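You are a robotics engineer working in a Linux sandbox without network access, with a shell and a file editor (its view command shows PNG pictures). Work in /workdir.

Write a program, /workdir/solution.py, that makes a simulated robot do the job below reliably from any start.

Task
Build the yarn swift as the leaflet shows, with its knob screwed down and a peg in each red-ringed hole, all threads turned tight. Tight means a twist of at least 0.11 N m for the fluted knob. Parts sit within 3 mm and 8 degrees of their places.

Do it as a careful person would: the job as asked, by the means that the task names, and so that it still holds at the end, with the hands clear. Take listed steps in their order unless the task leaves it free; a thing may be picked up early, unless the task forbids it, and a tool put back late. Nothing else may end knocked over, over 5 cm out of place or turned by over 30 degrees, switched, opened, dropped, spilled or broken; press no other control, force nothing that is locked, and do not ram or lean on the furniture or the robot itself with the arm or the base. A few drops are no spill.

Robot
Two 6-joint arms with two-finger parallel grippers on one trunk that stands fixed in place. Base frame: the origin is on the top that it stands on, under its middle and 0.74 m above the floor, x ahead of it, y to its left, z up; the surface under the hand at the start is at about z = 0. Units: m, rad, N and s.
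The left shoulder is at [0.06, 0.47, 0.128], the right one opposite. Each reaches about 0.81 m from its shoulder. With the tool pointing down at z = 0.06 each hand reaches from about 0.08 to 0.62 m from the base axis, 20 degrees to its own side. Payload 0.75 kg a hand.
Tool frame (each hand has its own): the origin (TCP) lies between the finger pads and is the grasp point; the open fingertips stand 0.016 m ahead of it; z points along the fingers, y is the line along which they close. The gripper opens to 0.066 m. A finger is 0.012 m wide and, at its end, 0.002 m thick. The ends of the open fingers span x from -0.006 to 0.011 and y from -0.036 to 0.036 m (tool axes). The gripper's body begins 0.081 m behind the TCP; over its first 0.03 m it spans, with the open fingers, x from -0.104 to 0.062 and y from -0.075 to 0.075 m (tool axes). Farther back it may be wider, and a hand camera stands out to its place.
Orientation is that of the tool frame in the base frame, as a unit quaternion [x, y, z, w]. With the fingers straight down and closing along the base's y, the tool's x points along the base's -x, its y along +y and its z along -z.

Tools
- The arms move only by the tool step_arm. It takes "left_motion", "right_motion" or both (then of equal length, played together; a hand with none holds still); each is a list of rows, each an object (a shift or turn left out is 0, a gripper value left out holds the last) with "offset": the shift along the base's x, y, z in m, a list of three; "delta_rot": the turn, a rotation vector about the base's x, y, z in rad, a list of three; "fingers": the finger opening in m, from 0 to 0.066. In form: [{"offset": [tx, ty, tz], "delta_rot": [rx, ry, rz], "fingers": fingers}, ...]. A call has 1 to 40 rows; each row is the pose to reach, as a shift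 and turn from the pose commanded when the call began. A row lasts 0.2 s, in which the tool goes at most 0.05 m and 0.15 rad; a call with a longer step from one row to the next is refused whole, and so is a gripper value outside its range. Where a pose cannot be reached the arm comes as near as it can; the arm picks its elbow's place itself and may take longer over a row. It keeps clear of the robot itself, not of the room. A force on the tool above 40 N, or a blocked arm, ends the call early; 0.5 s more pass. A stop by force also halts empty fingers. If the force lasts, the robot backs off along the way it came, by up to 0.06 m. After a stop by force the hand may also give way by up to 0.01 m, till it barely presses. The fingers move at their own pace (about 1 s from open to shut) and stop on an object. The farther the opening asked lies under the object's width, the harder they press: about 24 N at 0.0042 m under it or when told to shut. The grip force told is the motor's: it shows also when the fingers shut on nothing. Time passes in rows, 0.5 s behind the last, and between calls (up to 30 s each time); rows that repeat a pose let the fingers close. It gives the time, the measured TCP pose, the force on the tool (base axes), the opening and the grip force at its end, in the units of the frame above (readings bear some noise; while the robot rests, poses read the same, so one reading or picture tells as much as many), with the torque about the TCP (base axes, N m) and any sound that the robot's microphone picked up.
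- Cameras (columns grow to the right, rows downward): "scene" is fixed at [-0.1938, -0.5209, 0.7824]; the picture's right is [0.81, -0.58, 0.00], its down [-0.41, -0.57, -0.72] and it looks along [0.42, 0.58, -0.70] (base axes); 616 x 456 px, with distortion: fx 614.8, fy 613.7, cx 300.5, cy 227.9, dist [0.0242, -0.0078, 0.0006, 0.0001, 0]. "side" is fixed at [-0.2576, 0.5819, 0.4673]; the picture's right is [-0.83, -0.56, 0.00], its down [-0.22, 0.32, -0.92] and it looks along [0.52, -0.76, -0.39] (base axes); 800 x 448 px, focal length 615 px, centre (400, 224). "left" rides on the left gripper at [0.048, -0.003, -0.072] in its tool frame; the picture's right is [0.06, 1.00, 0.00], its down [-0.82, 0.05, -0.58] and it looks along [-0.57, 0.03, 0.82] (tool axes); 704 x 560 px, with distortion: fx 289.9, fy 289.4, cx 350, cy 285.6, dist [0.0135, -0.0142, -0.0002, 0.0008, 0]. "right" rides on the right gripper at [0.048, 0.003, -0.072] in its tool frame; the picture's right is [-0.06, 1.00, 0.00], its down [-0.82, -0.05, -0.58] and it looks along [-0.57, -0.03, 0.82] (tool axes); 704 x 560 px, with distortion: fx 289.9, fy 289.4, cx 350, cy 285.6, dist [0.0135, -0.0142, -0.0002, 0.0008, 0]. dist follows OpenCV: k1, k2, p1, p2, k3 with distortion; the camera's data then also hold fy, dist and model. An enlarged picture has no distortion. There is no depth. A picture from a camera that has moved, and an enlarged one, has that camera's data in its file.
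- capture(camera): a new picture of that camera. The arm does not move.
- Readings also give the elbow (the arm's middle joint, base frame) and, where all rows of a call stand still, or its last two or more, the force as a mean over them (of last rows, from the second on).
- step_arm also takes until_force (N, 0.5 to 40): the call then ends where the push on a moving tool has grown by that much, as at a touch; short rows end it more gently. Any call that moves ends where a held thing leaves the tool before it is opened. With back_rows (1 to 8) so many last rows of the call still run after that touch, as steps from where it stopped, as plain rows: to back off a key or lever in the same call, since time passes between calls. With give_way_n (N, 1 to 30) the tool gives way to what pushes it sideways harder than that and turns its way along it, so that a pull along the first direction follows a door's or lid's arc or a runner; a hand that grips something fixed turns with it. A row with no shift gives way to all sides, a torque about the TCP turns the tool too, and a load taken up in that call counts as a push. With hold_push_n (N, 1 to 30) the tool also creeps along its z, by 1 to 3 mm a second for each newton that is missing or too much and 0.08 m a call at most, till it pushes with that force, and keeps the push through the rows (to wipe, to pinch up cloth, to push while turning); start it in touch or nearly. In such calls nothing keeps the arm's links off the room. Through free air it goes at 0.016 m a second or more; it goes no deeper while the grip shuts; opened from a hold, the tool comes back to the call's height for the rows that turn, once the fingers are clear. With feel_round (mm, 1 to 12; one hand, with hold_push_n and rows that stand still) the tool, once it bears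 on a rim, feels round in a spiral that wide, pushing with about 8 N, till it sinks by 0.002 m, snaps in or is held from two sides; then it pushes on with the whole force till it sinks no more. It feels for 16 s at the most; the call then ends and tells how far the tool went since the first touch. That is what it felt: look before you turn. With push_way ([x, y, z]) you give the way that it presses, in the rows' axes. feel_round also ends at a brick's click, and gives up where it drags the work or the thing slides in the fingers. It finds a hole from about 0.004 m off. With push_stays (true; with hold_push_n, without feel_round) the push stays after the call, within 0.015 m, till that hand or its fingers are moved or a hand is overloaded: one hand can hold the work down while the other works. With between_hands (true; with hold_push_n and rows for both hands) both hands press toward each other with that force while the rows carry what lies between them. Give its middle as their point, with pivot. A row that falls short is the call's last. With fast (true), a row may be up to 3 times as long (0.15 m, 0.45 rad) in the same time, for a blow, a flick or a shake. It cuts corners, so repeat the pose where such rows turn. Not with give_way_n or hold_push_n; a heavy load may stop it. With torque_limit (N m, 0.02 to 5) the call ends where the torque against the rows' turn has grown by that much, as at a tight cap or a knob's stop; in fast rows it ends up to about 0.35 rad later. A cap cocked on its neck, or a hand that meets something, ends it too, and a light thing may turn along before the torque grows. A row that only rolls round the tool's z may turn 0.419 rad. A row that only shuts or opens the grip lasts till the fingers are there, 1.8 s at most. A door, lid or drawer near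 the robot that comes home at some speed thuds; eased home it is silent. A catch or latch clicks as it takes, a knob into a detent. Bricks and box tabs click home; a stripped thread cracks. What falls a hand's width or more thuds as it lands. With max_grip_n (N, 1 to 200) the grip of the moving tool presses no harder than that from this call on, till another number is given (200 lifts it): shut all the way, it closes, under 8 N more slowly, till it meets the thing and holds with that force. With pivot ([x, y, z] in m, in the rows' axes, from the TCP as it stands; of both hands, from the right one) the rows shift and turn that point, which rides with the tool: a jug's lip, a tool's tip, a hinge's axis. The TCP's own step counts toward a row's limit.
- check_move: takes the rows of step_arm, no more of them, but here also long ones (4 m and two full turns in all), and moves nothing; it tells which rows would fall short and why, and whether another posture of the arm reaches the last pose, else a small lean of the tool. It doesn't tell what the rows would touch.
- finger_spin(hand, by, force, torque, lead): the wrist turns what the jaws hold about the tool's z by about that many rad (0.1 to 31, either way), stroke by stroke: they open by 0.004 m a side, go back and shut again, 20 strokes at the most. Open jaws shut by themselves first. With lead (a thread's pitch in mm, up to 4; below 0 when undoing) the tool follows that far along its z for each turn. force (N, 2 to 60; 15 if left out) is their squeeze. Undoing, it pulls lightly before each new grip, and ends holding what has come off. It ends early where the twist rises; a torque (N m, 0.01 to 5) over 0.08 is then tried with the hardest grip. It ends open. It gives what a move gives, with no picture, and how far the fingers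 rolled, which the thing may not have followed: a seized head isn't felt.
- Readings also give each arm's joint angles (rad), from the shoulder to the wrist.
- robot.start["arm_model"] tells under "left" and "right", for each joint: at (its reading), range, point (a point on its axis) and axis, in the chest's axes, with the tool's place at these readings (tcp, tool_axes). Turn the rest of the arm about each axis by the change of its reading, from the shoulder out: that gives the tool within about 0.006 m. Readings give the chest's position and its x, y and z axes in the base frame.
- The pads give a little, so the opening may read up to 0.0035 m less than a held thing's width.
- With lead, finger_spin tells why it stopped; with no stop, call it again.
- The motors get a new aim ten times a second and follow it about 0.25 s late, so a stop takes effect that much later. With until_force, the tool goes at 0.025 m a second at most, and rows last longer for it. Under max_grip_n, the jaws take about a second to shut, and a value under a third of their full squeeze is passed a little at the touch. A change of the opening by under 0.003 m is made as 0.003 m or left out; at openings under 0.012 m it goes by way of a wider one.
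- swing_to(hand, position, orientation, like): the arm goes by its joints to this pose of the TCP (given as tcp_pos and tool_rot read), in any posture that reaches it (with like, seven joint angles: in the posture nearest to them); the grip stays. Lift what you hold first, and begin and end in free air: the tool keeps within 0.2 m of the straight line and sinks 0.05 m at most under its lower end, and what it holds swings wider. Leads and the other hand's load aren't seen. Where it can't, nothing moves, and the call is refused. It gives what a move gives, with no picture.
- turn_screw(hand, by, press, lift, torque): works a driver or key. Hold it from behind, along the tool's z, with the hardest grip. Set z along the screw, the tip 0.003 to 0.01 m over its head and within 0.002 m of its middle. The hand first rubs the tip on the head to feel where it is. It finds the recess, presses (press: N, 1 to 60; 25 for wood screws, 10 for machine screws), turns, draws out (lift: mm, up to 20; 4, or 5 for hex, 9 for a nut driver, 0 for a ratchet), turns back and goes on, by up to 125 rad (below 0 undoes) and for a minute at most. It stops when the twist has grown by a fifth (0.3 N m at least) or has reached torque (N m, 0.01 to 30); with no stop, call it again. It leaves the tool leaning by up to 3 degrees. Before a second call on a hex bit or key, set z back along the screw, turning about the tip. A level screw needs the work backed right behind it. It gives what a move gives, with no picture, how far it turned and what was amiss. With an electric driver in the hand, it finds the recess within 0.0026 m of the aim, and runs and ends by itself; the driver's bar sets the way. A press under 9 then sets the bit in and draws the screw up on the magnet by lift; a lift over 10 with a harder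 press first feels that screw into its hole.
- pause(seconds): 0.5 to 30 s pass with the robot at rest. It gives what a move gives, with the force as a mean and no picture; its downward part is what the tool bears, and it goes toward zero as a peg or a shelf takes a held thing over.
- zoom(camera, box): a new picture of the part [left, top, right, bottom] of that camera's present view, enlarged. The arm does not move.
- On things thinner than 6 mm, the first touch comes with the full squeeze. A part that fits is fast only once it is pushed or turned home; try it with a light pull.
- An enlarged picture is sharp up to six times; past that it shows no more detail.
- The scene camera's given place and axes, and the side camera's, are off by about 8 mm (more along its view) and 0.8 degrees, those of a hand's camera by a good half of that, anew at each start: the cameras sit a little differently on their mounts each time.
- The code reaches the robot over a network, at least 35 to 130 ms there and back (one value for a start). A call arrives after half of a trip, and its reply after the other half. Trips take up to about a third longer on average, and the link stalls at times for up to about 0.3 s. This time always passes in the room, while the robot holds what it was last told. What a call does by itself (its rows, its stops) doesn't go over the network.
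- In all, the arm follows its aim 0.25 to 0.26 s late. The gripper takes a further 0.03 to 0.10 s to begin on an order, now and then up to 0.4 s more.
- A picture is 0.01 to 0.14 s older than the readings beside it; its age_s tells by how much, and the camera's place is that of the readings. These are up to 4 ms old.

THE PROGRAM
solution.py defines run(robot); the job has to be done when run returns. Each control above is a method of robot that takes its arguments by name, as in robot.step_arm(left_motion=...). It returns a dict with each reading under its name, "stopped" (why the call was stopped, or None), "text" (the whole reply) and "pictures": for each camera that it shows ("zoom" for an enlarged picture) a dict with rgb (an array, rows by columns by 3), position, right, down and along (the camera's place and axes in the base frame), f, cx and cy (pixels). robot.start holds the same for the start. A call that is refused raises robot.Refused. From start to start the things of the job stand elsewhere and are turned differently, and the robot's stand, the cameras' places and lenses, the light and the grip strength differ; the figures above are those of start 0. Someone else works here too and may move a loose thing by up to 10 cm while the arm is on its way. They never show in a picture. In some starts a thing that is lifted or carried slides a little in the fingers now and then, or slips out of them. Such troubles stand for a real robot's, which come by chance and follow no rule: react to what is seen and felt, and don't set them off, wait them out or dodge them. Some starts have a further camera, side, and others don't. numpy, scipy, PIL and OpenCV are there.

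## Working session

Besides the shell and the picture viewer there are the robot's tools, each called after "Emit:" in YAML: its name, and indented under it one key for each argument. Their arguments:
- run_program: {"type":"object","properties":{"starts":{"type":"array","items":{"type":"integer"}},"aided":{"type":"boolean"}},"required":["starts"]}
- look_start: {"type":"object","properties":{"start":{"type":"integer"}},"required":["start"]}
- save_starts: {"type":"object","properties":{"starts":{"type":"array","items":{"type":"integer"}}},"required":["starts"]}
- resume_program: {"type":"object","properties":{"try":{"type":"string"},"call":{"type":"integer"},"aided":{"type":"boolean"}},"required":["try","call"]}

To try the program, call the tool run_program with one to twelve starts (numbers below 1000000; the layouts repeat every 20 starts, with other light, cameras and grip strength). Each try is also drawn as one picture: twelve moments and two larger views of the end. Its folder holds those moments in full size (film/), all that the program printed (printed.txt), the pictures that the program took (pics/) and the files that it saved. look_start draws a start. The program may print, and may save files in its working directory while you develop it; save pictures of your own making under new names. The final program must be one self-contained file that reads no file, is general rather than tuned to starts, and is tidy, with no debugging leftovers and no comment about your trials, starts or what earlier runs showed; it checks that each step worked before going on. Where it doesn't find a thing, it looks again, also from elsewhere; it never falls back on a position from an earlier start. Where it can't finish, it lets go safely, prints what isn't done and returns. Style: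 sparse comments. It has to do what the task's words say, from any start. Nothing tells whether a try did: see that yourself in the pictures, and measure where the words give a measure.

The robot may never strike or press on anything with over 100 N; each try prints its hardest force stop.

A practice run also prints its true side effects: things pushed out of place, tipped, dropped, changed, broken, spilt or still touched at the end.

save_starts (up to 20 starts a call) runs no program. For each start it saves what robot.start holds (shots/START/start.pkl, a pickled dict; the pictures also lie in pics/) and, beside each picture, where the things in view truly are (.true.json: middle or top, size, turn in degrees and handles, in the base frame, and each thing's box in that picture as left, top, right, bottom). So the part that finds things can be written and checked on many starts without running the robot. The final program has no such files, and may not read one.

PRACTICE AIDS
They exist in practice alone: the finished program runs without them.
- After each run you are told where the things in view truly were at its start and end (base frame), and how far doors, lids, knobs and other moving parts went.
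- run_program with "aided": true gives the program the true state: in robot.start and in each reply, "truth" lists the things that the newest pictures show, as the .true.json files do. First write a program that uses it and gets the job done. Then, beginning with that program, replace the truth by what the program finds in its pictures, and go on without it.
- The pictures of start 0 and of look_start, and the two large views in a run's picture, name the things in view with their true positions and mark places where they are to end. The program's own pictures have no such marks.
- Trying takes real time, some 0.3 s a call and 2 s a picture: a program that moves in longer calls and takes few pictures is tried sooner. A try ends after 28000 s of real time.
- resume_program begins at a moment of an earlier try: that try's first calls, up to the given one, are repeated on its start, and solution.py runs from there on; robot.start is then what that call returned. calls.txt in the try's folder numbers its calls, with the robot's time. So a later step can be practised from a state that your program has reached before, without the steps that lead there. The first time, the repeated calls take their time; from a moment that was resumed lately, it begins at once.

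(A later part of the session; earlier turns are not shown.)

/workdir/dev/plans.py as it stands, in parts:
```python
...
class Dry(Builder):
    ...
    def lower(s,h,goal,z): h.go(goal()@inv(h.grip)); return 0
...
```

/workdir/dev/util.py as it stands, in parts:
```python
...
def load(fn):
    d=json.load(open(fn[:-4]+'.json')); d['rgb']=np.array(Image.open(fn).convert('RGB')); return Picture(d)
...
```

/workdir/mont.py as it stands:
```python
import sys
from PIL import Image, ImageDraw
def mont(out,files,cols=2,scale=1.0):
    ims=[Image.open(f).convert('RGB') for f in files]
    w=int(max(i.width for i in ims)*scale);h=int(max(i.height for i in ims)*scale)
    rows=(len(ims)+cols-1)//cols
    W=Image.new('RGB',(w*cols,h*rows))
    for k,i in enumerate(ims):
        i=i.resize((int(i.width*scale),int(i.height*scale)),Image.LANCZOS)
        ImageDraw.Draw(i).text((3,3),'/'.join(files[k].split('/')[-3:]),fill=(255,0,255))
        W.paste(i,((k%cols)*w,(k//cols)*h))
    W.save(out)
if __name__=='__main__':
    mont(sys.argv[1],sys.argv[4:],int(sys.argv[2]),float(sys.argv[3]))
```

Emit:
run_program:
  starts: [104,88,89,90,91,93,94,95,96,97,98,99]

```text
start 104: the program ran to its end; ended at 1600 s after 619 calls; force stops 0; side effects: none; picture: runs/030_start104/film.png
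truly, at the start (base frame, m): swift base middle [0.325, 0.074, 0.044], turned -88.0 degrees; thick bearing washer middle [0.254, 0.188, 0.013], turned 165.0 degrees; brown swift arm middle [0.236, -0.251, 0.008], turned 175.0 degrees; pale swift arm middle [0.242, -0.056, 0.017], turned -3.0 degrees; skein peg middle [0.292, -0.171, 0.063], turned -90.0 degrees; skein peg middle [0.291, 0.289, 0.063], turned -90.0 degrees; skein peg middle [0.202, -0.171, 0.063], turned -90.0 degrees; skein peg middle [0.201, 0.289, 0.063], turned -90.0 degrees; fluted knob middle [0.244, -0.132, 0.02], turned 98.0 degrees; swift leaflet middle [0.53, 0.05, 0.133], turned -90.0 degrees; green felt board middle [0.257, 0.059, 0.013], turned -90.0 degrees
truly, at the end (base frame, m): swift base middle [0.325, 0.074, 0.044], turned -88.0 degrees; thick bearing washer middle [0.324, 0.073, 0.047], turned -136.0 degrees; brown swift arm middle [0.324, 0.074, 0.061], turned -157.0 degrees; pale swift arm middle [0.324, 0.074, 0.069], turned -68.0 degrees; skein peg middle [0.292, -0.171, 0.063], turned -90.0 degrees; skein peg middle [0.291, 0.289, 0.063], turned -90.0 degrees; skein peg middle [0.202, -0.171, 0.063], turned -90.0 degrees; skein peg middle [0.201, 0.289, 0.063], turned -90.0 degrees; fluted knob middle [0.244, -0.132, 0.02], turned 98.0 degrees
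truly, parts that move: door lever turns from 0 (shut) to 40 (open) degrees: -0 at the start, -0 to -0 on the way, -0 at the end
lid [-1, 0, -4] [0, -9, 0] L30> ![out of reach L30] <slid [-1, 0, -3] [0, -6, 0] L31> 17 <slid [0, 0, 2] [0, 4, 0] L33> 4 -0 ![the brown bar has to be taken differently L34]
brown r c5 t20 @116: <slid [-1, 0, -2] [0, -6, 0] L39> <slid [-1, 0, -3] [0, -6, 0] L40> ![out of reach L40] 14 9 4 0 ![the brown bar has to be taken differently L45]
brown r c5 t20 @160: <slid [0, -2, -1] [-1, 0, 0] L48> 27 25 21 16 r5 r5 r2 r2
pale l c1 t10 @196: 18 15 10 10 ![the pale bar is not where it was left L69] {bas F0.47 [326, 77, 9]} {pal F0.52 [378, 116, 10]} {bas l0.48 [327, 77, 9]} {bas l0.47 [327, 77, 9]} {bas l0.41 [326, 77, 9]} {bas l0.45 [326, 77, 9]} ![not found: brown bar, base, pale bar L87] {bas F0.48 [327, 77, 9]} {pal F0.52 [379, 116, 10]} {bas l0.48 [327, 77, 9]} {bas l0.47 [327, 77, 9]} {bas l0.48 [326, 77, 9]} {bas l0.42 [327, 77, 9]} {bas l0.40 [327, 77, 9]} {bas r0.46 [326, 77, 9]} ![not found: brown bar, base, pale bar L105] {pal F0.53 [379, 116, 10]} {bas l0.47 [327, 77, 9]} {bas l0.47 [327, 77, 9]} {bas l0.51 [326, 77, 9]} {bro l0.55 [329, 82, 52]} {bas r0.41 [323, 60, 9]} ![not found: brown bar, base, pale bar L123] {pal F0.54 [379, 115, 10]} {bas l0.45 [327, 77, 9]} {bas l0.45 [327, 77, 9]} {bas l0.50 [326, 77, 9]} {bro l0.58 [329, 82, 52]} {bro l0.50 [329, 77, 51]} {bas r0.50 [326, 77, 9]} ![not found: brown bar, base, pale bar L141] {bas F0.47 [326, 77, 9]} {pal F0.53 [378, 116, 10]} {bas l0.46 [327, 77, 9]} {bas l0.48 [326, 77, 9]} {bas l0.39 [327, 77, 9]} {bas l0.46 [326, 77, 9]} {bas l0.43 [327, 77, 9]} {pal l0.61 [431, 85, 6]} {pal r0.68 [494, -242, 6]} {bas r0.49 [326, 77, 9]} ![not found: brown bar, base, pale bar L161] {bas F0.46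 [327, 77, 9]} {pal F0.56 [379, 115, 10]} {bas l0.45 [327, 77, 9]} {pal l0.45 [426, 20, 7]} {bas l0.45 [326, 77, 9]} {bas l0.40 [326, 77, 9]} {bas l0.47 [326, 77, 9]} {bas l0.40 [326, 77, 9]} {pal l0.65 [495, 446, 0]} {bas r0.44 [323, 60, 9]} ![not found: brown bar, base, pale bar L180] {bas F0.47 [327, 77, 9]} {pal F0.54 [379, 115, 10]} {bas l0.47 [327, 77, 9]} {bas l0.45 [326, 77, 9]} {bas l0.46 [327, 77, 9]} {bas l0.43 [326, 77, 9]} {bas r0.45 [327, 77, 9]} ![not found: brown bar, base, pale bar L198] ![Not done: pale bar across the brown one L198] ![Not done: knob on the thread L198] ![Not done: knob turned tight L198] ![Not done: a peg in a red-ringed hole L198] ![Not done: a peg in a red-ringed hole L198] ![Not done: a peg in a red-ringed hole L198] ![Not done: a peg in a red-ringed hole L198]
left: 7 calls 620

start 88: the program ran to its end; ended at 790 s after 406 calls; force stops 0; side effects: none; picture: runs/030_start88/film.png
truly, at the start (base frame, m): swift base middle [0.246, 0.028, 0.044], turned 104.0 degrees; thick bearing washer middle [0.248, 0.26, 0.013], turned -105.0 degrees; brown swift arm middle [0.135, 0.05, 0.017], turned -90.0 degrees; pale swift arm middle [0.375, 0.05, 0.017], turned -90.0 degrees; skein peg middle [0.295, -0.18, 0.063], turned -90.0 degrees; skein peg middle [0.295, 0.28, 0.063], turned -90.0 degrees; skein peg middle [0.205, -0.18, 0.063], turned -90.0 degrees; skein peg middle [0.205, 0.28, 0.063], turned -90.0 degrees; fluted knob middle [0.25, -0.1, 0.02], turned -90.0 degrees; swift leaflet middle [0.53, 0.05, 0.133], turned -90.0 degrees; green felt board middle [0.26, 0.05, 0.013], turned -90.0 degrees; blue felt board middle [0.35, -0.216, -0.151], turned -90.0 degrees
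truly, at the end (base frame, m): swift base middle [0.246, 0.028, 0.044], turned 104.0 degrees; thick bearing washer middle [0.246, 0.027, 0.047], turned 16.0 degrees; brown swift arm middle [0.246, 0.027, 0.059], turned -67.0 degrees; pale swift arm middle [0.247, 0.027, 0.059], turned 24.0 degrees; skein peg middle [0.133, -0.023, 0.107], turned -65.0 degrees; skein peg middle [0.197, 0.142, 0.105], turned -120.0 degrees; skein peg middle [0.296, -0.087, 0.105], turned -101.0 degrees; skein peg middle [0.362, 0.078, 0.103], turned -95.0 degrees; fluted knob middle [0.246, 0.028, 0.079], turned -91.0 degrees
{bro l0.77 [127, 51, 9]}
washer l c7 t0 @25: <slid [0, -3, 0] [-1, 0, 0] L10> 35 32 20 8 3 1 r-0 r-0
brown l c7 t0 @57: 26 23 18 17 r1 r0
pale l c2 t10 @83: 18 13 9 r-0 r-0 TURN30
knob r c7 t0 @117: 9 k8.1 k7.3 k6.5 k5.5 k4.6 k3.3 k2.5 ~13 ~13 ~18 ~17 ~21
peg r c0 t0 @219: 12 6 5 r1 r0
peg r c0 t0 @255: 11 7 1 r0 r-0
peg l c0 t0 @279: <slid [6, 0, 0] [0, 3, 0] L87> 13 13 <slid [-6, 1, 0] [-1, -4, 0] L91> <slid [6, 0, 0] [0, 4, 0] L92> <slid [-6, 1, 0] [-1, -4, 0] L94> 12 12 <slid [8, 1, 0] [0, 5, 0] L96> <slid [-7, -1, 0] [1, -4, 0] L97> <slid [5, 0, 0] [0, 3, 0] L98> 13 7 3 1 r0 r2
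peg l c0 t0 @360: 13 13 11 6 2 0 r3 r4 r5 r3 r-1
left: 0 calls 407

start 89: the program ran to its end; ended at 910 s after 501 calls; force stops 0; side effects: none; picture: runs/030_start89/film.png
truly, at the start (base frame, m): swift base middle [0.35, 0.05, 0.044], turned -90.0 degrees; thick bearing washer middle [0.41, 0.155, 0.013], turned -174.0 degrees; brown swift arm middle [0.204, -0.019, 0.017], turned 93.0 degrees; pale swift arm middle [0.475, 0.05, 0.017], turned -90.0 degrees; skein peg middle [0.395, -0.18, 0.063], turned -90.0 degrees; skein peg middle [0.395, 0.28, 0.063], turned -90.0 degrees; skein peg middle [0.305, -0.18, 0.063], turned -90.0 degrees; skein peg middle [0.305, 0.28, 0.063], turned -90.0 degrees; fluted knob middle [0.414, -0.079, 0.02], turned 161.0 degrees; green felt board middle [0.36, 0.05, 0.013], turned -90.0 degrees; swift leaflet middle [0.635, 0.058, 0.133], turned -90.0 degrees
truly, at the end (base frame, m): swift base middle [0.35, 0.05, 0.044], turned -90.0 degrees; thick bearing washer middle [0.35, 0.051, 0.047], turned -157.0 degrees; brown swift arm middle [0.349, 0.05, 0.059], turned 83.0 degrees; pale swift arm middle [0.349, 0.05, 0.059], turned -7.0 degrees; skein peg middle [0.333, -0.074, 0.105], turned -75.0 degrees; skein peg middle [0.473, 0.036, 0.107], turned -99.0 degrees; skein peg middle [0.225, 0.064, 0.103], turned -61.0 degrees; skein peg middle [0.366, 0.174, 0.105], turned -83.0 degrees; fluted knob middle [0.35, 0.05, 0.079], turned 35.0 degrees
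washer l c4 t0 @17: 33 25 12 7 3 2 r-0 r-0
brown l c2 t0 @50: <slid [0, 0, 5] [0, 5, 0] L21> 27 25 20 16 r-0 r-0
pale l c3 t10 @77: ![the pale bar is not where it was L32] 17 12 8 r-0 r-0
knob r c1 t0 @109: 18 5 0
knob l c5 t0 @129: 10 9 k8.3 k7.4 k6.3 k5.2 k4.2 k3.2 k2.1 ~18 ~15 ~16 ~20 ~17 ~18 ~32
peg l c1 t30 @240: ![the pale bar is not where it was L66] {bro l0.71 [348, 49, 51]} 13 13 12 13 13 11 3 0 r-0 r-0
peg l c1 t30 @289: 12 12 13 13 14 14 13 13 <slid [-4, 0, 2] [0, -4, 0] L104> 14 15 12 12 13 12 9 1 r-1 r-2
peg r c1 t20 @434: 12 9 2 1 r0 r1
peg r c0 t0 @471: 10 5 2 -0 r0 r-2
left: 0 calls 502

start 90: the program ran to its end; ended at 703 s after 356 calls; force stops 0; side effects: none; picture: runs/030_start90/film.png
truly, at the start (base frame, m): swift base middle [0.3, -0.05, 0.044], turned -90.0 degrees; thick bearing washer middle [0.351, 0.05, 0.013], turned 85.0 degrees; brown swift arm middle [0.132, -0.043, 0.014], turned -84.0 degrees; pale swift arm middle [0.425, -0.05, 0.017], turned -90.0 degrees; skein peg middle [0.345, -0.28, 0.063], turned -90.0 degrees; skein peg middle [0.345, 0.18, 0.063], turned -90.0 degrees; skein peg middle [0.255, -0.28, 0.063], turned -90.0 degrees; skein peg middle [0.255, 0.18, 0.063], turned -90.0 degrees; fluted knob middle [0.316, -0.172, 0.02], turned -80.0 degrees
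truly, at the end (base frame, m): swift base middle [0.3, -0.051, 0.044], turned -91.0 degrees; thick bearing washer middle [0.3, -0.05, 0.047], turned 96.0 degrees; brown swift arm middle [0.3, -0.051, 0.059], turned -105.0 degrees; pale swift arm middle [0.3, -0.051, 0.059], turned 164.0 degrees; skein peg middle [0.267, -0.172, 0.105], turned -61.0 degrees; skein peg middle [0.179, -0.016, 0.105], turned -119.0 degrees; skein peg middle [0.42, -0.085, 0.105], turned -95.0 degrees; skein peg middle [0.333, 0.07, 0.105], turned -90.0 degrees; fluted knob middle [0.3, -0.051, 0.079], turned 7.0 degrees
washer l c5 t10 @17: 33 25 10 6 1 r-0 r-0
brown r c2 t0 @51: 25 20 16 r0 r1
pale r c2 t10 @83: 18 13 7 r-1 r-0
knob r c6 t0 @110: 11 9 k8.3 k7.2 k6.4 k5.2 k4.3 k3.3 k2.4 ~16 ~17 ~17 ~19 ~18 ~16 ~26
peg r c0 t10 @210: 10 5 0 r-0 r-1
peg l c0 t10 @237: 14 14 8 1 r-0 r1
peg r c0 t0 @293: 12 8 4 1 r0 r-2
peg l c0 t0 @324: 11 7 1 r-0 r1
left: 0 calls 357

start 91: the program ran to its end; ended at 748 s after 402 calls; force stops 0; side effects: none; picture: runs/030_start91/film.png
truly, at the start (base frame, m): swift base middle [0.35, -0.05, 0.044], turned -90.0 degrees; thick bearing washer middle [0.409, 0.063, 0.013], turned 101.0 degrees; brown swift arm middle [0.249, 0.259, 0.015], turned 94.0 degrees; pale swift arm middle [0.475, -0.05, 0.017], turned -90.0 degrees; skein peg middle [0.395, -0.28, 0.063], turned -90.0 degrees; skein peg middle [0.395, 0.18, 0.063], turned -90.0 degrees; skein peg middle [0.305, -0.28, 0.063], turned -90.0 degrees; skein peg middle [0.305, 0.18, 0.063], turned -90.0 degrees; fluted knob middle [0.468, -0.263, 0.02], turned -67.0 degrees; green felt board middle [0.36, -0.05, 0.013], turned -90.0 degrees; swift leaflet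 middle [0.632, -0.066, 0.133], turned -90.0 degrees
truly, at the end (base frame, m): swift base middle [0.35, -0.051, 0.044], turned -90.0 degrees; thick bearing washer middle [0.35, -0.051, 0.047], turned 82.0 degrees; brown swift arm middle [0.35, -0.051, 0.059], turned 105.0 degrees; pale swift arm middle [0.35, -0.051, 0.059], turned -165.0 degrees; skein peg middle [0.383, -0.172, 0.105], turned -75.0 degrees; skein peg middle [0.317, 0.07, 0.105], turned -105.0 degrees; skein peg middle [0.471, -0.019, 0.105], turned -90.0 degrees; skein peg middle [0.229, -0.083, 0.105], turned -139.0 degrees; fluted knob middle [0.35, -0.051, 0.079], turned -10.0 degrees
{pal F0.45 [442, 204, 9]}
washer l c5 t20 @15: 33 24 11 7 1 r-0 r-0
brown l c4 t10 @45: 26 24 19 14 r-0 r-0
pale r c2 t10 @71: 19 19 18 13 8 r-1 r-1
knob r c3 t0 @107: <slid [-3, 0, 0] [-1, -1, 0] L44> 15 3 -0 ![the knob sits askew in the fingers L49]
knob r c3 t0 @131: 9 k8.0 k7.2 k6.0 k5.1 k4.1 k3.2 k2.2 ~20 ~18 ~18 ~18 ~21
peg r c1 t30 @224: 10 7 <slid [2, 0, -1] [0, 2, 0] L72> 2 2 r0 r1
peg l c1 t20 @255: 14 13 5 0 r0 r1
peg l c0 t0 @299: 13 12 13 13 13 13 13 13 11 6 1 r-1 r-1
peg r c0 t0 @367: 13 13 11 6 1 r0 r0
left: 0 calls 403

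start 93: the program ran to its end; ended at 670 s after 352 calls; force stops 0; side effects: none; picture: runs/030_start93/film.png
truly, at the start (base frame, m): swift base middle [0.346, -0.023, 0.044], turned 8.0 degrees; thick bearing washer middle [0.412, 0.146, 0.013], turned -151.0 degrees; brown swift arm middle [0.235, 0.0, 0.017], turned -90.0 degrees; pale swift arm middle [0.475, 0.0, 0.017], turned -90.0 degrees; skein peg middle [0.395, -0.23, 0.063], turned -90.0 degrees; skein peg middle [0.395, 0.23, 0.063], turned -90.0 degrees; skein peg middle [0.305, -0.23, 0.063], turned -90.0 degrees; skein peg middle [0.305, 0.23, 0.063], turned -90.0 degrees; fluted knob middle [0.359, -0.145, 0.02], turned 158.0 degrees; green felt board middle [0.36, 0.0, 0.013], turned -90.0 degrees; swift leaflet middle [0.63, -0.02, 0.133], turned -90.0 degrees
truly, at the end (base frame, m): swift base middle [0.346, -0.023, 0.044], turned 7.0 degrees; thick bearing washer middle [0.347, -0.023, 0.047], turned 172.0 degrees; brown swift arm middle [0.347, -0.023, 0.059], turned -120.0 degrees; pale swift arm middle [0.347, -0.023, 0.059], turned 150.0 degrees; skein peg middle [0.284, -0.132, 0.105], turned -75.0 degrees; skein peg middle [0.239, 0.04, 0.105], turned -132.0 degrees; skein peg middle [0.455, -0.086, 0.105], turned -88.0 degrees; skein peg middle [0.409, 0.085, 0.105], turned -90.0 degrees; fluted knob middle [0.346, -0.023, 0.079], turned -97.0 degrees
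washer l c5 t10 @16: 34 30 19 9 3 1 r-0 r-0
brown r c4 t10 @51: 25 21 17 r0 r0
pale r c3 t20 @79: 17 12 7 r-1 r-1
knob r c5 t0 @105: 9 k9.4 k7.4 k6.2 k5.0 k4.1 k3.3 k2.3 ~17 ~15 ~16 ~19 ~19 ~27
peg r c1 t20 @200: 12 7 1 r1 r0
peg l c0 t10 @232: 12 10 4 0 r-0 r1
peg l c0 t0 @263: 14 <slid [3, -1, 0] [0, 2, 0] L84> 11 10 ![the peg does not go in L85] <slid [-3, 1, 0] [0, -2, 0] L86> <slid [4, -1, 0] [0, 2, 0] L88> 12 9 9 ![the peg does not go in L90] <slid [-4, 1, 0] [0, -2, 0] L91> 13 7 5 r1 r1
peg r c0 t0 @321: 12 9 5 -0 r-0 r-1
left: 0 calls 353

start 94: the program ran to its end; ended at 821 s after 407 calls; force stops 0; side effects: none; picture: runs/030_start94/film.png
truly, at the start (base frame, m): swift base middle [0.35, 0.05, 0.044], turned -90.0 degrees; thick bearing washer middle [0.392, 0.22, 0.013], turned 70.0 degrees; brown swift arm middle [0.223, 0.308, 0.017], turned -82.0 degrees; pale swift arm middle [0.476, 0.004, 0.017], turned -90.0 degrees; skein peg middle [0.395, -0.18, 0.063], turned -90.0 degrees; skein peg middle [0.395, 0.28, 0.063], turned -90.0 degrees; skein peg middle [0.305, -0.18, 0.063], turned -90.0 degrees; skein peg middle [0.305, 0.28, 0.063], turned -90.0 degrees; fluted knob middle [0.39, -0.071, 0.02], turned 40.0 degrees; green felt board middle [0.36, 0.05, 0.013], turned -90.0 degrees; swift leaflet middle [0.63, 0.05, 0.133], turned -90.0 degrees
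truly, at the end (base frame, m): swift base middle [0.349, 0.05, 0.044], turned -90.0 degrees; thick bearing washer middle [0.349, 0.05, 0.047], turned 142.0 degrees; brown swift arm middle [0.349, 0.05, 0.059], turned -105.0 degrees; pale swift arm middle [0.349, 0.05, 0.059], turned -14.0 degrees; skein peg middle [0.228, 0.081, 0.105], turned -60.0 degrees; skein peg middle [0.382, 0.17, 0.105], turned -105.0 degrees; skein peg middle [0.317, -0.071, 0.105], turned -75.0 degrees; skein peg middle [0.47, 0.019, 0.105], turned -105.0 degrees; fluted knob middle [0.349, 0.05, 0.079], turned 114.0 degrees
washer l c5 t10 @14: 35 33 25 25 r-0 r-0
brown l c3 t0 @63: 26 24 17 r0 r0
pale l c2 t20 @86: 16 11 8 r8 r-1 r-0
knob r c1 t0 @118: 15 4 -0
knob l c3 t0 @138: 15 2 -0 ![the knob sits askew in the fingers L54]
knob l c3 t0 @164: 15 3 -0 ![the knob sits askew in the fingers L62]
knob l c3 t0 @187: 10 9 k8.2 k7.6 k6.2 k5.0 k4.0 k3.1 k2.5 ~16 ~13 ~16 ~17 ~14 ~29
peg l c1 t30 @287: 10 6 -0 r-0 r0
peg r c1 t20 @325: 12 7 3 -0 r0 r1
peg r c0 t0 @353: 11 7 1 r-0 r-0
peg l c0 t0 @377: 12 9 4 0 r-0 r2
left: 0 calls 408

start 95: the program ran to its end; ended at 784 s after 409 calls; force stops 0; side effects: none; picture: runs/030_start95/film.png
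truly, at the start (base frame, m): swift base middle [0.352, 0.122, 0.044], turned -99.0 degrees; thick bearing washer middle [0.453, 0.252, 0.013], turned -26.0 degrees; brown swift arm middle [0.197, 0.166, 0.017], turned 78.0 degrees; pale swift arm middle [0.472, 0.044, 0.017], turned 90.0 degrees; skein peg middle [0.39, -0.128, 0.063], turned -88.0 degrees; skein peg middle [0.375, 0.332, 0.063], turned -88.0 degrees; skein peg middle [0.3, -0.131, 0.063], turned -88.0 degrees; skein peg middle [0.286, 0.329, 0.063], turned -88.0 degrees; fluted knob middle [0.397, -0.054, 0.02], turned -9.0 degrees; green felt board middle [0.348, 0.101, 0.013], turned -88.0 degrees; swift leaflet middle [0.63, 0.05, 0.133], turned -90.0 degrees
truly, at the end (base frame, m): swift base middle [0.352, 0.123, 0.044], turned -99.0 degrees; thick bearing washer middle [0.351, 0.122, 0.047], turned -85.0 degrees; brown swift arm middle [0.352, 0.123, 0.059], turned 88.0 degrees; pale swift arm middle [0.352, 0.123, 0.059], turned 178.0 degrees; skein peg middle [0.347, -0.002, 0.105], turned -78.0 degrees; skein peg middle [0.357, 0.248, 0.105], turned -91.0 degrees; skein peg middle [0.228, 0.127, 0.107], turned -79.0 degrees; skein peg middle [0.478, 0.118, 0.103], turned -105.0 degrees; fluted knob middle [0.352, 0.123, 0.079], turned 126.0 degrees
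washer l c4 t0 @14: <slid [0, -3, 0] [-1, 0, 0] L7> 34 31 20 7 2 r0 r0
brown l c2 t0 @45: 25 20 17 r0 r0
pale l c1 t10 @73: 18 13 8 r-0 r-0
knob r c3 t10 @100: 15 4 -0
knob l c3 t0 @120: 9 k7.9 k6.9 k6.1 k5.2 k4.1 k3.0 k2.2 ~14 ~15 ~17 ~18 ~21 ~19 ~17 ~20 ~15 ~20 ~21 ~42
peg r c2 t30 @216: <slid [2, 0, -1] [0, 2, 0] L65> 13 13 <slid [-2, 0, 1] [0, -2, 0] L68> 13 13 13 14 13 13 <slid [-2, 0, 1] [0, -2, 0] L81> 9 6 0 r0 r0
peg r c1 t20 @300: 12 11 6 3 -1 r-4 r-2
peg l c0 t10 @329: 13 13 11 4 2 1 r0 r0
peg l c0 t0 @372: 13 13 11 6 1 r-0 r1
left: 0 calls 410

start 96: the program ran to its end; ended at 954 s after 452 calls; force stops 0; side effects: none; picture: runs/030_start96/film.png
truly, at the start (base frame, m): swift base middle [0.361, -0.042, 0.044], turned -74.0 degrees; thick bearing washer middle [0.284, 0.082, 0.013], turned -122.0 degrees; brown swift arm middle [0.133, -0.104, 0.016], turned -73.0 degrees; pale swift arm middle [0.4, 0.269, 0.017], turned 91.0 degrees; skein peg middle [0.344, -0.177, 0.063], turned -89.0 degrees; skein peg middle [0.336, 0.282, 0.063], turned -89.0 degrees; skein peg middle [0.254, -0.179, 0.063], turned -89.0 degrees; skein peg middle [0.246, 0.281, 0.063], turned -89.0 degrees; fluted knob middle [0.421, -0.168, 0.02], turned -57.0 degrees; green felt board middle [0.305, 0.052, 0.013], turned -89.0 degrees; swift leaflet middle [0.58, 0.05, 0.133], turned -90.0 degrees
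truly, at the end (base frame, m): swift base middle [0.36, -0.043, 0.044], turned -74.0 degrees; thick bearing washer middle [0.361, -0.044, 0.047], turned -127.0 degrees; brown swift arm middle [0.36, -0.043, 0.059], turned -142.0 degrees; pale swift arm middle [0.361, -0.043, 0.059], turned -51.0 degrees; skein peg middle [0.261, -0.119, 0.105], turned -74.0 degrees; skein peg middle [0.281, 0.056, 0.1], turned -118.0 degrees; skein peg middle [0.269, -0.194, 0.066], turned -101.0 degrees; skein peg middle [0.459, 0.034, 0.105], turned -102.0 degrees; fluted knob middle [0.36, -0.043, 0.079], turned -52.0 degrees
washer r c5 t20 @18: 32 25 9 4 2 r-0 r-0
brown r c3 t0 @49: ![stopped in row 6 (right hand): the held thing left the tool; the commanded pose is now the measured one L20] {bro r0.90 [141, -110, 9]}
brown r c3 t0 @64: 26 25 20 14 r-0 r0
pale l c3 t20 @92: ![stopped in row 6 (left hand): the held thing left the tool; the commanded pose is now the measured one L34] {pal l0.93 [401, 268, 9]}
pale l c2 t10 @106: 18 14 9 r-0 r0 TURN15
knob r c5 t0 @146: 17 6 0 ![the knob sits askew in the fingers L57]
knob r c3 t0 @174: 10 9 k8.4 k7.2 k6.2 k5.5 k4.3 k3.4 k2.3 ~19 ~17 ~19 ~18 ~17 ~17 ~21
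peg l c1 t20 @271: 13 13 10 5 0 r-0 r0 TURN-15
peg r c0 t0 @326: ![the peg is not where it was L94] {peg r0.37 [466, 177, 14]} {peg F0.56 [136, -108, 14]} {peg r0.43 [437, 20, 54]} {peg r0.46 [325, -205, 18]} {peg r0.56 [473, -8, 14]}
peg l c0 t0 @345: <slid [5, 2, 0] [-1, 3, 0] L103> ![the peg is not where it was L105] <slid [-6, -2, 0] [1, -3, 0] L106> <slid [-4, -2, 0] [1, -2, 0] L109> 15 <slid [5, 2, 0] [-1, 3, 0] L111> <slid [-5, -2, 0] [1, -3, 0] L112> 13 <slid [3, -1, 0] [0, 1, 0] L115> 7 3 1 r0 r-0
peg r c0 t0 @415: 12 7 1 r-0 r-2 ![the peg is out of reach L129] ![the peg is out of reach L129] ![the peg is out of reach L129] ![the peg is out of reach L129] ![the peg is out of reach L129] ![the peg is out of reach L129] ![the peg is out of reach L129] ![the peg is out of reach L129] ![Not done: a peg in a red-ringed hole L129]
left: 1 calls 453

start 97: the program ran to its end; ended at 755 s after 369 calls; force stops 0; side effects: none; picture: runs/030_start97/film.png
truly, at the start (base frame, m): swift base middle [0.296, 0.056, 0.044], turned -90.0 degrees; thick bearing washer middle [0.317, 0.162, 0.013], turned 22.0 degrees; brown swift arm middle [0.137, 0.139, 0.017], turned -74.0 degrees; pale swift arm middle [0.421, 0.057, 0.017], turned -90.0 degrees; skein peg middle [0.343, -0.174, 0.063], turned -90.0 degrees; skein peg middle [0.34, 0.286, 0.063], turned -90.0 degrees; skein peg middle [0.253, -0.174, 0.063], turned -90.0 degrees; skein peg middle [0.25, 0.286, 0.063], turned -90.0 degrees; fluted knob middle [0.297, -0.094, 0.02], turned -90.0 degrees; green felt board middle [0.306, 0.056, 0.013], turned -90.0 degrees; swift leaflet middle [0.582, 0.061, 0.133], turned -90.0 degrees
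truly, at the end (base frame, m): swift base middle [0.296, 0.057, 0.044], turned -90.0 degrees; thick bearing washer middle [0.295, 0.057, 0.047], turned 36.0 degrees; brown swift arm middle [0.296, 0.057, 0.059], turned -119.0 degrees; pale swift arm middle [0.296, 0.057, 0.059], turned -29.0 degrees; skein peg middle [0.405, -0.004, 0.105], turned -79.0 degrees; skein peg middle [0.187, 0.119, 0.105], turned -134.0 degrees; skein peg middle [0.235, -0.052, 0.105], turned -75.0 degrees; skein peg middle [0.358, 0.166, 0.105], turned -90.0 degrees; fluted knob middle [0.296, 0.057, 0.079], turned 150.0 degrees
washer l c4 t0 @19: 34 21 10 4 1 r-0 r-0
brown l c6 t0 @47: 25 20 17 r0 r0
pale l c5 t0 @72: ![the pale bar is not where it was L31] 19 16 11 9 r-1 r-0 TURN-15
knob r c2 t20 @118: 14 3 -0
knob l c3 t0 @136: 9 k8.3 k7.4 k6.3 k5.2 k4.2 k3.1 k2.1 ~14 ~21 ~13 ~19 ~16 ~17 ~19 ~29
peg r c1 t20 @241: 12 5 0 r1 r0
peg r c0 t0 @278: 12 10 4 0 r-1 r-0
peg l c0 t0 @308: 14 13 5 1 r-1 r-0
peg l c0 t0 @342: 11 6 1 r-0 r0
left: 0 calls 370

start 98: the program ran to its end; ended at 882 s after 458 calls; force stops 0; side effects: none; picture: runs/030_start98/film.png
truly, at the start (base frame, m): swift base middle [0.292, 0.053, 0.044], turned -92.0 degrees; thick bearing washer middle [0.298, 0.243, 0.013], turned 38.0 degrees; brown swift arm middle [0.17, 0.032, 0.017], turned 84.0 degrees; pale swift arm middle [0.423, 0.106, 0.017], turned -99.0 degrees; skein peg middle [0.33, -0.178, 0.063], turned -92.0 degrees; skein peg middle [0.343, 0.281, 0.063], turned -92.0 degrees; skein peg middle [0.24, -0.176, 0.063], turned -92.0 degrees; skein peg middle [0.253, 0.284, 0.063], turned -92.0 degrees; fluted knob middle [0.405, -0.161, 0.02], turned 99.0 degrees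; green felt board middle [0.302, 0.052, 0.013], turned -92.0 degrees; swift leaflet middle [0.58, 0.05, 0.133], turned -90.0 degrees
truly, at the end (base frame, m): swift base middle [0.291, 0.053, 0.044], turned -92.0 degrees; thick bearing washer middle [0.29, 0.054, 0.047], turned 109.0 degrees; brown swift arm middle [0.291, 0.053, 0.059], turned 74.0 degrees; pale swift arm middle [0.291, 0.053, 0.059], turned -15.0 degrees; skein peg middle [0.257, -0.067, 0.105], turned -75.0 degrees; skein peg middle [0.171, 0.086, 0.107], turned -134.0 degrees; skein peg middle [0.412, 0.02, 0.103], turned -90.0 degrees; skein peg middle [0.326, 0.174, 0.105], turned -90.0 degrees; fluted knob middle [0.291, 0.053, 0.079], turned 113.0 degrees
{pal F0.54 [427, 95, 7]}
washer l c5 t10 @17: <slid [-1, -4, 1] [-1, -2, -1] L8> 32 20 8 3 1 r-0 r-1
brown l c2 t0 @48: 27 26 23 19 16 r-0 r0
pale l c2 t10 @88: 17 13 9 r-0 r-0
knob r c1 t10 @113: <slid [2, 1, -2] [1, -5, 0] L44> ![the knob cannot be put in place as it is held L44] <slid [-1, 0, 3] [0, 5, 0] L45> <slid [1, 0, -3] [0, -5, 0] L46> 19 7 3 2 ![the knob sits askew in the fingers L50]
knob l c5 t0 @143: <slid [-3, -1, 0] [0, -1, 0] L53> 16 3 1 1 ![the knob sits askew in the fingers L59]
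knob l c3 t0 @172: 9 k8.2 k7.2 k6.1 k5.1 k4.1 k2.9 k2.0 ~18 ~15 ~21
peg l c1 t20 @266: 14 14 15 15 14 13 11 9 ![the peg does not go in L96] 11 <slid [4, 0, -1] [0, 3, 0] L100> 6 <slid [-3, 0, 1] [0, -2, 0] L101> 0 r-0 r1
peg r c1 t30 @357: 12 10 <slid [3, 0, -1] [0, 2, 0] L112> 5 -0 r0 r-1
peg r c0 t0 @389: 12 12 10 5 1 r-0 r-1
peg l c0 t0 @431: 11 7 1 r-0 r2
left: 0 calls 459

start 99: the program ran to its end; ended at 158 s after 77 calls; force stops 0; side effects: none; picture: runs/030_start99/film.png
truly, at the start (base frame, m): swift base middle [0.3, 0.0, 0.044], turned -90.0 degrees; thick bearing washer middle [0.422, 0.224, 0.013], turned 161.0 degrees; brown swift arm middle [0.15, -0.1, 0.017], turned -79.0 degrees; pale swift arm middle [0.425, 0.0, 0.017], turned -90.0 degrees; skein peg middle [0.345, -0.23, 0.063], turned -90.0 degrees; skein peg middle [0.345, 0.23, 0.063], turned -90.0 degrees; skein peg middle [0.255, -0.23, 0.063], turned -90.0 degrees; skein peg middle [0.255, 0.23, 0.063], turned -90.0 degrees; fluted knob middle [0.448, -0.223, 0.02], turned -91.0 degrees; door lever middle [0.722, 0.712, 0.281], turned to -0.0 degrees (shut 0.0, open 40.0)
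truly, at the end (base frame, m): swift base middle [0.3, 0.0, 0.044], turned -90.0 degrees; thick bearing washer middle [0.196, 0.133, 0.013], turned 127.0 degrees; brown swift arm middle [0.15, -0.1, 0.017], turned -79.0 degrees; pale swift arm middle [0.425, 0.0, 0.017], turned -90.0 degrees; skein peg middle [0.345, -0.23, 0.063], turned -90.0 degrees; skein peg middle [0.345, 0.23, 0.063], turned -90.0 degrees; skein peg middle [0.255, -0.23, 0.063], turned -90.0 degrees; skein peg middle [0.255, 0.23, 0.063], turned -90.0 degrees; fluted knob middle [0.448, -0.223, 0.02], turned -91.0 degrees
truly, parts that move: door lever turns from 0 (shut) to 40 (open) degrees: -0 at the start, -0 to -0 on the way, -0 at the end
{kno F0.49 [471, -211, 9]}
washer l c4 t0 @17: <slid [1, -4, 1] [-2, -1, 0] L8> ![stopped in row 5 (left hand): the held thing left the tool; the commanded pose is now the measured one L8] {was l0.80 [414, 222, 9]}
washer l c5 t0 @32: ![the washer is not where it was L13] ![the washer is not where it was L15] ![the washer is not where it was L17] ![the washer is not where it was L19] ![the washer is not where it was L21] ![the washer is not where it was L23] ![the washer is not where it was L25] 15 2 -0 ![Not done: washer on the spindle L29] ![Not done: brown bar on the washer L29] ![Not done: pale bar across the brown one L29] ![Not done: knob on the thread L29] ![Not done: knob turned tight L29] ![Not done: a peg in a red-ringed hole L29] ![Not done: a peg in a red-ringed hole L29] ![Not done: a peg in a red-ringed hole L29] ![Not done: a peg in a red-ringed hole L29]
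left: 9 calls 78
```

```bash
cd /workdir && cat runs/030_start99/looks.txt | sed -n 5,30p; sed -n 18,50p runs/030_start99/calls.txt | cut -c1-200; python mont.py /tmp/m.png 3 0.6 runs/030_start99/look0{07,08,09,10,11,12,13,15,27}.jpg
```

```text
look5 @17 r d=0.1mm 0.1deg boa:1.00/83 bas:0.89/214 bro:0.89/96 pal:0.86/73 kno:0.86/35 peg:0.76/52 peg:0.91/58
look6 @21 l d=2.5mm 0.1deg boa:0.94/54 pal:1.00/18 *was:0.96/76 peg:0.94/34
look7 @23 l d=0.5mm 0.1deg boa:0.96/50 pal:1.00/19 *was:0.91/90 peg:0.88/28
look8 @27 l d=0.4mm 0.1deg boa:0.96/46 *^was:0.95/85 peg:0.90/31
look9 @32 l d=0.8mm 0.2deg boa:0.92/53 bas:0.95/66 pal:0.97/30 peg:0.77/52
look10 @35 l d=0.2mm 0.1deg boa:0.96/54 pal:1.00/25 *was:0.89/76 peg:0.95/37
look11 @37 l d=0.4mm 0.1deg boa:0.97/50 pal:1.00/24 *was:0.91/90 peg:0.97/30
look12 @41 l d=0.4mm 0.1deg boa:0.96/47 *^was:0.19/86 peg:0.94/33
look13 @41 l d=0.0mm 0.0deg boa:0.96/47 *^was:0.17/80 peg:0.94/33
look14 @45 l d=1.4mm 0.4deg boa:0.90/174 *bas:0.94/277 bro:0.93/58 pal:0.97/89 ^was:0.08/89 peg:0.86/56 peg:0.82/56
look15 @45 l d=0.0mm 0.0deg boa:0.90/175 bas:0.92/289 bro:0.93/58 pal:0.97/89 *^was:0.08/79 peg:0.88/56 peg:0.82/56
look16 @49 l d=0.3mm 0.1deg boa:0.90/164 *bas:0.94/279 bro:0.90/69 pal:0.98/75 ^was:0.04/89 peg:0.86/56 peg:0.84/56
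look17 @49 l d=0.1mm 0.0deg boa:0.90/164 bas:0.94/293 bro:0.90/69 pal:0.98/67 *^was:0.04/77 peg:0.86/56 peg:0.84/56
look18 @53 l d=0.1mm 0.0deg boa:0.89/170 *bas:0.87/282 bro:0.85/71 pal:1.00/67 ^was:0.00/89 peg:0.86/56 peg:0.84/56
look19 @53 l d=0.0mm 0.0deg boa:0.89/170 bas:0.86/293 bro:0.85/71 pal:1.00/67 *^was:0.04/81 peg:0.86/56 peg:0.84/56
look20 @57 l d=0.3mm 0.1deg boa:0.86/167 *bas:0.91/282 bro:0.93/70 pal:1.00/67 ^was:0.12/88 peg:0.91/56 peg:0.86/56
look21 @57 l d=0.1mm 0.0deg boa:0.87/168 bas:0.91/284 bro:0.93/70 pal:1.00/67 *^was:0.14/85 peg:0.91/56 peg:0.86/56
look22 @61 l d=0.3mm 0.2deg boa:0.88/167 *bas:0.93/292 bro:0.95/63 pal:1.00/68 ^was:0.00/89 peg:0.86/56 peg:0.82/56
look23 @61 l d=0.1mm 0.0deg boa:0.88/167 bas:0.93/301 bro:0.97/63 pal:1.00/68 *^was:0.04/80 peg:0.86/56 peg:0.80/56
look24 @65 l d=0.1mm 0.2deg boa:0.91/166 *bas:0.94/286 bro:0.94/62 pal:0.98/67 ^was:0.08/89 peg:0.86/56 peg:0.84/56
look25 @65 l d=0.1mm 0.0deg boa:0.91/166 bas:0.93/299 bro:0.94/62 pal:0.98/67 *^was:0.00/77 peg:0.84/56 peg:0.84/56
look26 @67 l d=0.7mm 0.2deg boa:0.89/150 bas:0.93/102 ^was:0.15/89
look27 @69 l d=0.4mm 0.1deg boa:0.90/128 bas:0.98/100 ^was:0.15/89
look28 @71 l d=0.3mm 0.1deg boa:0.94/60 bas:0.94/101 ^was:0.31/88
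look29 @73 l d=0.3mm 0.0deg boa:0.92/48 bas:0.96/101 ^was:0.15/88
18 46.7 s step_arm
19 47.5 s swing_to
20 53.6 s step_arm
21 53.7 s capture
22 55.4 s step_arm
23 55.5 s capture
24 57.6 s step_arm
25 59.0 s step_arm
26 60.8 s step_arm
27 60.9 s capture
28 63.1 s step_arm
29 64.7 s pause
30 66.1 s step_arm
31 68.3 s step_arm
32 68.4 s capture
33 73.8 s swing_to
34 76.0 s step_arm
35 76.1 s capture
36 77.7 s step_arm
37 77.8 s capture
38 79.9 s step_arm
39 81.3 s step_arm
40 83.1 s step_arm
41 83.2 s capture
42 85.2 s pause
43 87.5 s step_arm
44 92.8 s step_arm
45 92.9 s capture
46 95.1 s pause
47 97.3 s step_arm
48 99.7 s step_arm
49 99.8 s capture
50 102.2 s pause
```

View /tmp/m.png

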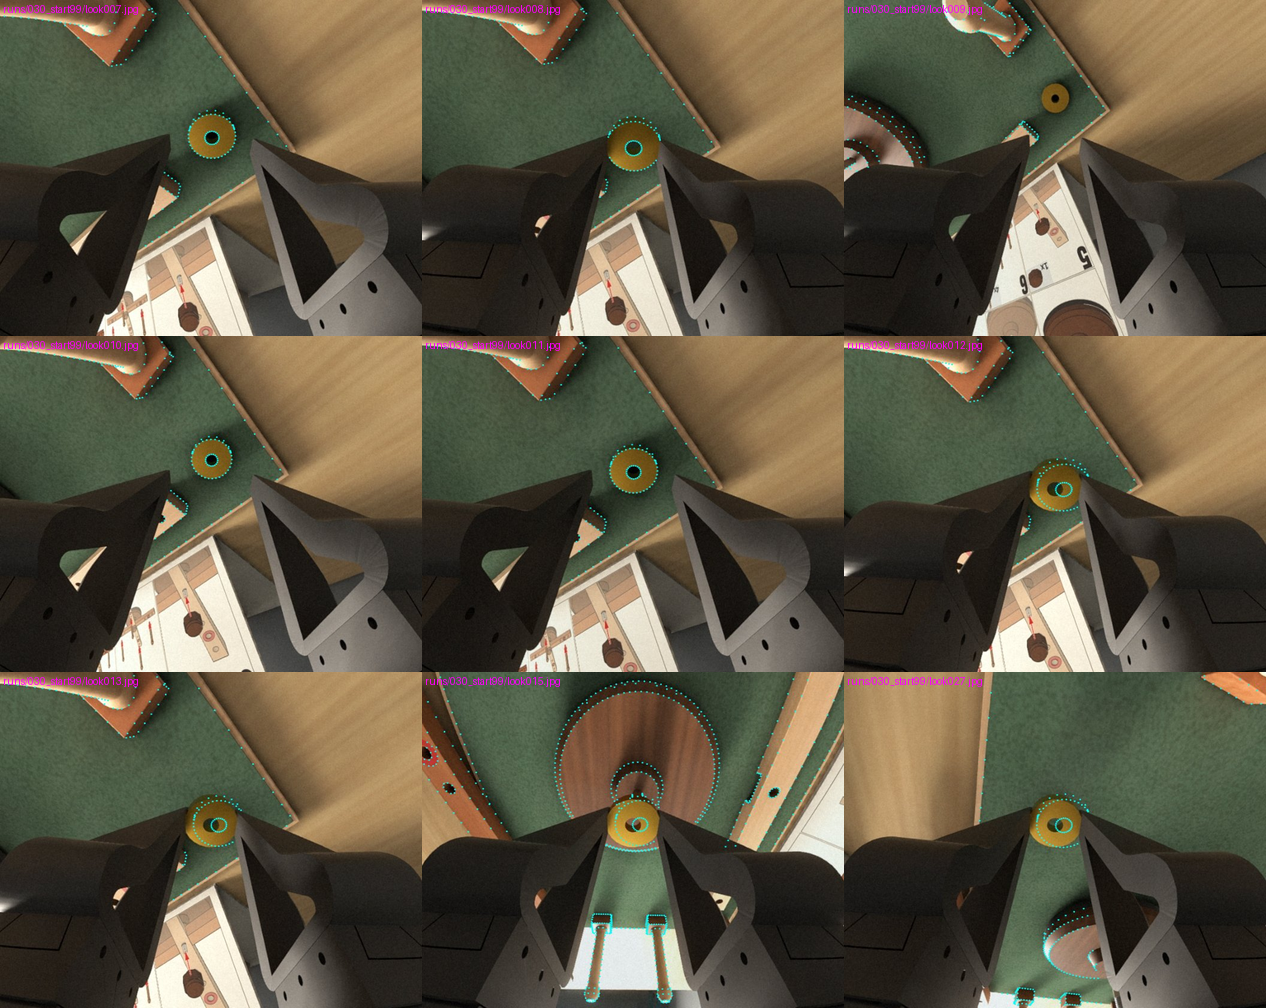

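```bash
cd /workdir && sed -n '88,104p' runs/030_start96/looks.txt; python mont.py /tmp/m.png 3 0.6 runs/030_start96/look0{19,20,33,34,91,92,93,95,96}.jpg; cat > dev/rd.py <<'EOF'
import pickle,sys,numpy as np
L=pickle.load(open(sys.argv[1]+'/log.pkl','rb')); h=sys.argv[2]
for k in range(int(sys.argv[3]),int(sys.argv[4])+1):
    n,a,r=L[k]
    if h+'_tcp_pos' in r: print(k,n,'%.1f'%r['time'],len(a.get(h+'_motion',[])),(np.array(r[h+'_tcp_pos'])*1e3).round(1),'w%.1f'%(r[h+'_gripper_width']*1e3),'g',r[h+'_grip_force'],r[h+'_wrist_force'],r['stopped'] or '',[l for l in r['text'].split('\n') if 'sound' in l.lower()])
EOF
python dev/rd.py runs/030_start96 right 55 63;  python dev/rd.py runs/030_start96 right 331 339
```

```text
look88 @318 l d=1.0mm 0.1deg boa:0.87/56 bas:0.86/45 bro:0.94/51 *pal:0.92/239 kno:0.81/80
look89 @320 l d=0.3mm 0.1deg boa:0.85/34 bas:0.87/39 bro:0.87/53 *pal:0.91/251 kno:0.78/88
look90 @326 l d=0.2mm 0.2deg boa:1.00/64 bas:0.80/41 *bro:0.96/47 pal:0.85/240 kno:0.78/82
look91 @330 r d=0.7mm 0.3deg boa:0.91/135 bas:0.70/80 bro:0.87/190 pal:0.96/50 kno:0.81/49 peg:0.64/56 *peg:0.20/59 peg:0.86/22
look92 @330 r d=0.4mm 0.1deg boa:0.93/130 bas:0.70/80 bro:0.88/189 pal:0.96/50 kno:0.74/49 peg:0.64/56 *peg:0.49/63 peg:0.82/22
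look93 @332 r d=0.3mm 0.1deg boa:0.81/128 bas:0.68/74 bro:0.88/198 pal:0.96/53 kno:0.74/50 peg:0.68/38 *peg:0.40/67
look94 @332 r d=0.1mm 0.0deg boa:0.84/127 bas:0.70/74 bro:0.86/196 pal:0.96/54 kno:0.74/50 peg:0.71/38 *peg:0.28/69
look95 @336 r d=0.4mm 0.2deg boa:0.85/141 bas:0.72/82 bro:0.88/187 pal:0.74/90 kno:0.75/45 peg:0.70/54 peg:0.84/19 peg:0.88/30
look96 @341 r d=0.8mm 0.2deg boa:0.82/81 bas:0.75/76 bro:0.79/140 pal:0.92/75 kno:0.81/38 peg:0.78/46 peg:0.27/70
look97 @343 r d=1.2mm 0.2deg boa:0.85/103 bas:0.85/47 bro:0.74/113 pal:0.90/81 kno:0.80/34 peg:0.67/46 peg:0.71/52
look98 @345 r d=0.3mm 0.2deg boa:0.87/141 bas:0.80/119 bro:0.87/159 pal:0.95/97 kno:0.81/57 peg:0.77/56 peg:0.86/57
look99 @349 l d=0.4mm 0.2deg boa:0.92/80 pal:0.79/60 *peg:0.83/62
look100 @351 l d=0.2mm 0.1deg boa:0.93/77 *peg:0.84/70
look101 @356 l d=0.4mm 0.2deg boa:1.00/66 *^peg:0.74/91
look102 @358 l d=0.5mm 0.2deg boa:1.00/66 bro:0.88/17 *pal:0.81/165 kno:0.83/48 ^peg:0.67/89
look103 @362 l d=0.5mm 0.1deg boa:1.00/66 *pal:0.79/154 kno:0.83/55 ^peg:0.54/95
look104 @367 l d=0.3mm 0.1deg boa:1.00/66 bro:0.90/20 *pal:0.82/153 kno:0.84/40 ^peg:0.45/98
55 step_arm 119.1 7 [ 144.9 -132.6   49.1] w45.1 g 0.1 [0.0, -0.6, 0.8]  []
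56 step_arm 121.1 7 [ 144.9 -132.    25.7] w45.1 g 0.1 [-0.1, 0.3, 1.1]  []
57 step_arm 122.5 2 [ 145.1 -133.9   24.8] w25.5 g 20.9 [-0.4, -1.9, 4.2]  []
58 step_arm 124.2 6 [ 145.2 -133.6   50.4] w25.5 g 20.7 [-1.1, -0.4, -3.2]  []
60 step_arm 127.2 33 [ 144.3 -132.6  127.3] w0.0 g 14.5 [0.1, 0.4, -1.3] stopped in row 6 (right hand): the held thing left the tool; the commanded pose is now the measured one []
61 pause 128.8 0 [ 144.6 -132.7  127.4] w0.0 g 14.4 [0.2, -0.4, -0.4]  []
62 step_arm 130.1 2 [ 144.7 -132.7  127.4] w30.1 g 0.1 [-0.3, 0.7, 0.4]  []
63 step_arm 132.3 8 [ 139.4 -132.1  171. ] w30.1 g 0.0 [0.4, 0.5, -1.4]  []
331 step_arm 701.1 4 [ 247.6 -178.4  138.4] w37.8 g 0.1 [0.4, -0.8, 1.5]  []
333 pause 703.5 0 [ 247.4 -178.6  137.9] w37.8 g 0.0 [0.5, 1.3, 1.2]  []
334 step_arm 704.7 2 [ 247.3 -178.7  137.6] w45.8 g 0.1 [0.3, 1.4, 0.9]  []
335 step_arm 706.9 8 [ 246.  -177.3  183.6] w45.8 g 0.2 [-0.6, -1.0, -1.4]  []
337 step_arm 713.5 23 [ 280.2 -518.7  230. ] w45.8 g 0.0 [-0.5, 0.8, -1.9]  []
338 swing_to 714.2 0 [ 280.  -519.2  229.1] w45.8 g 0.1 [0.8, -0.6, 1.0]  []
```

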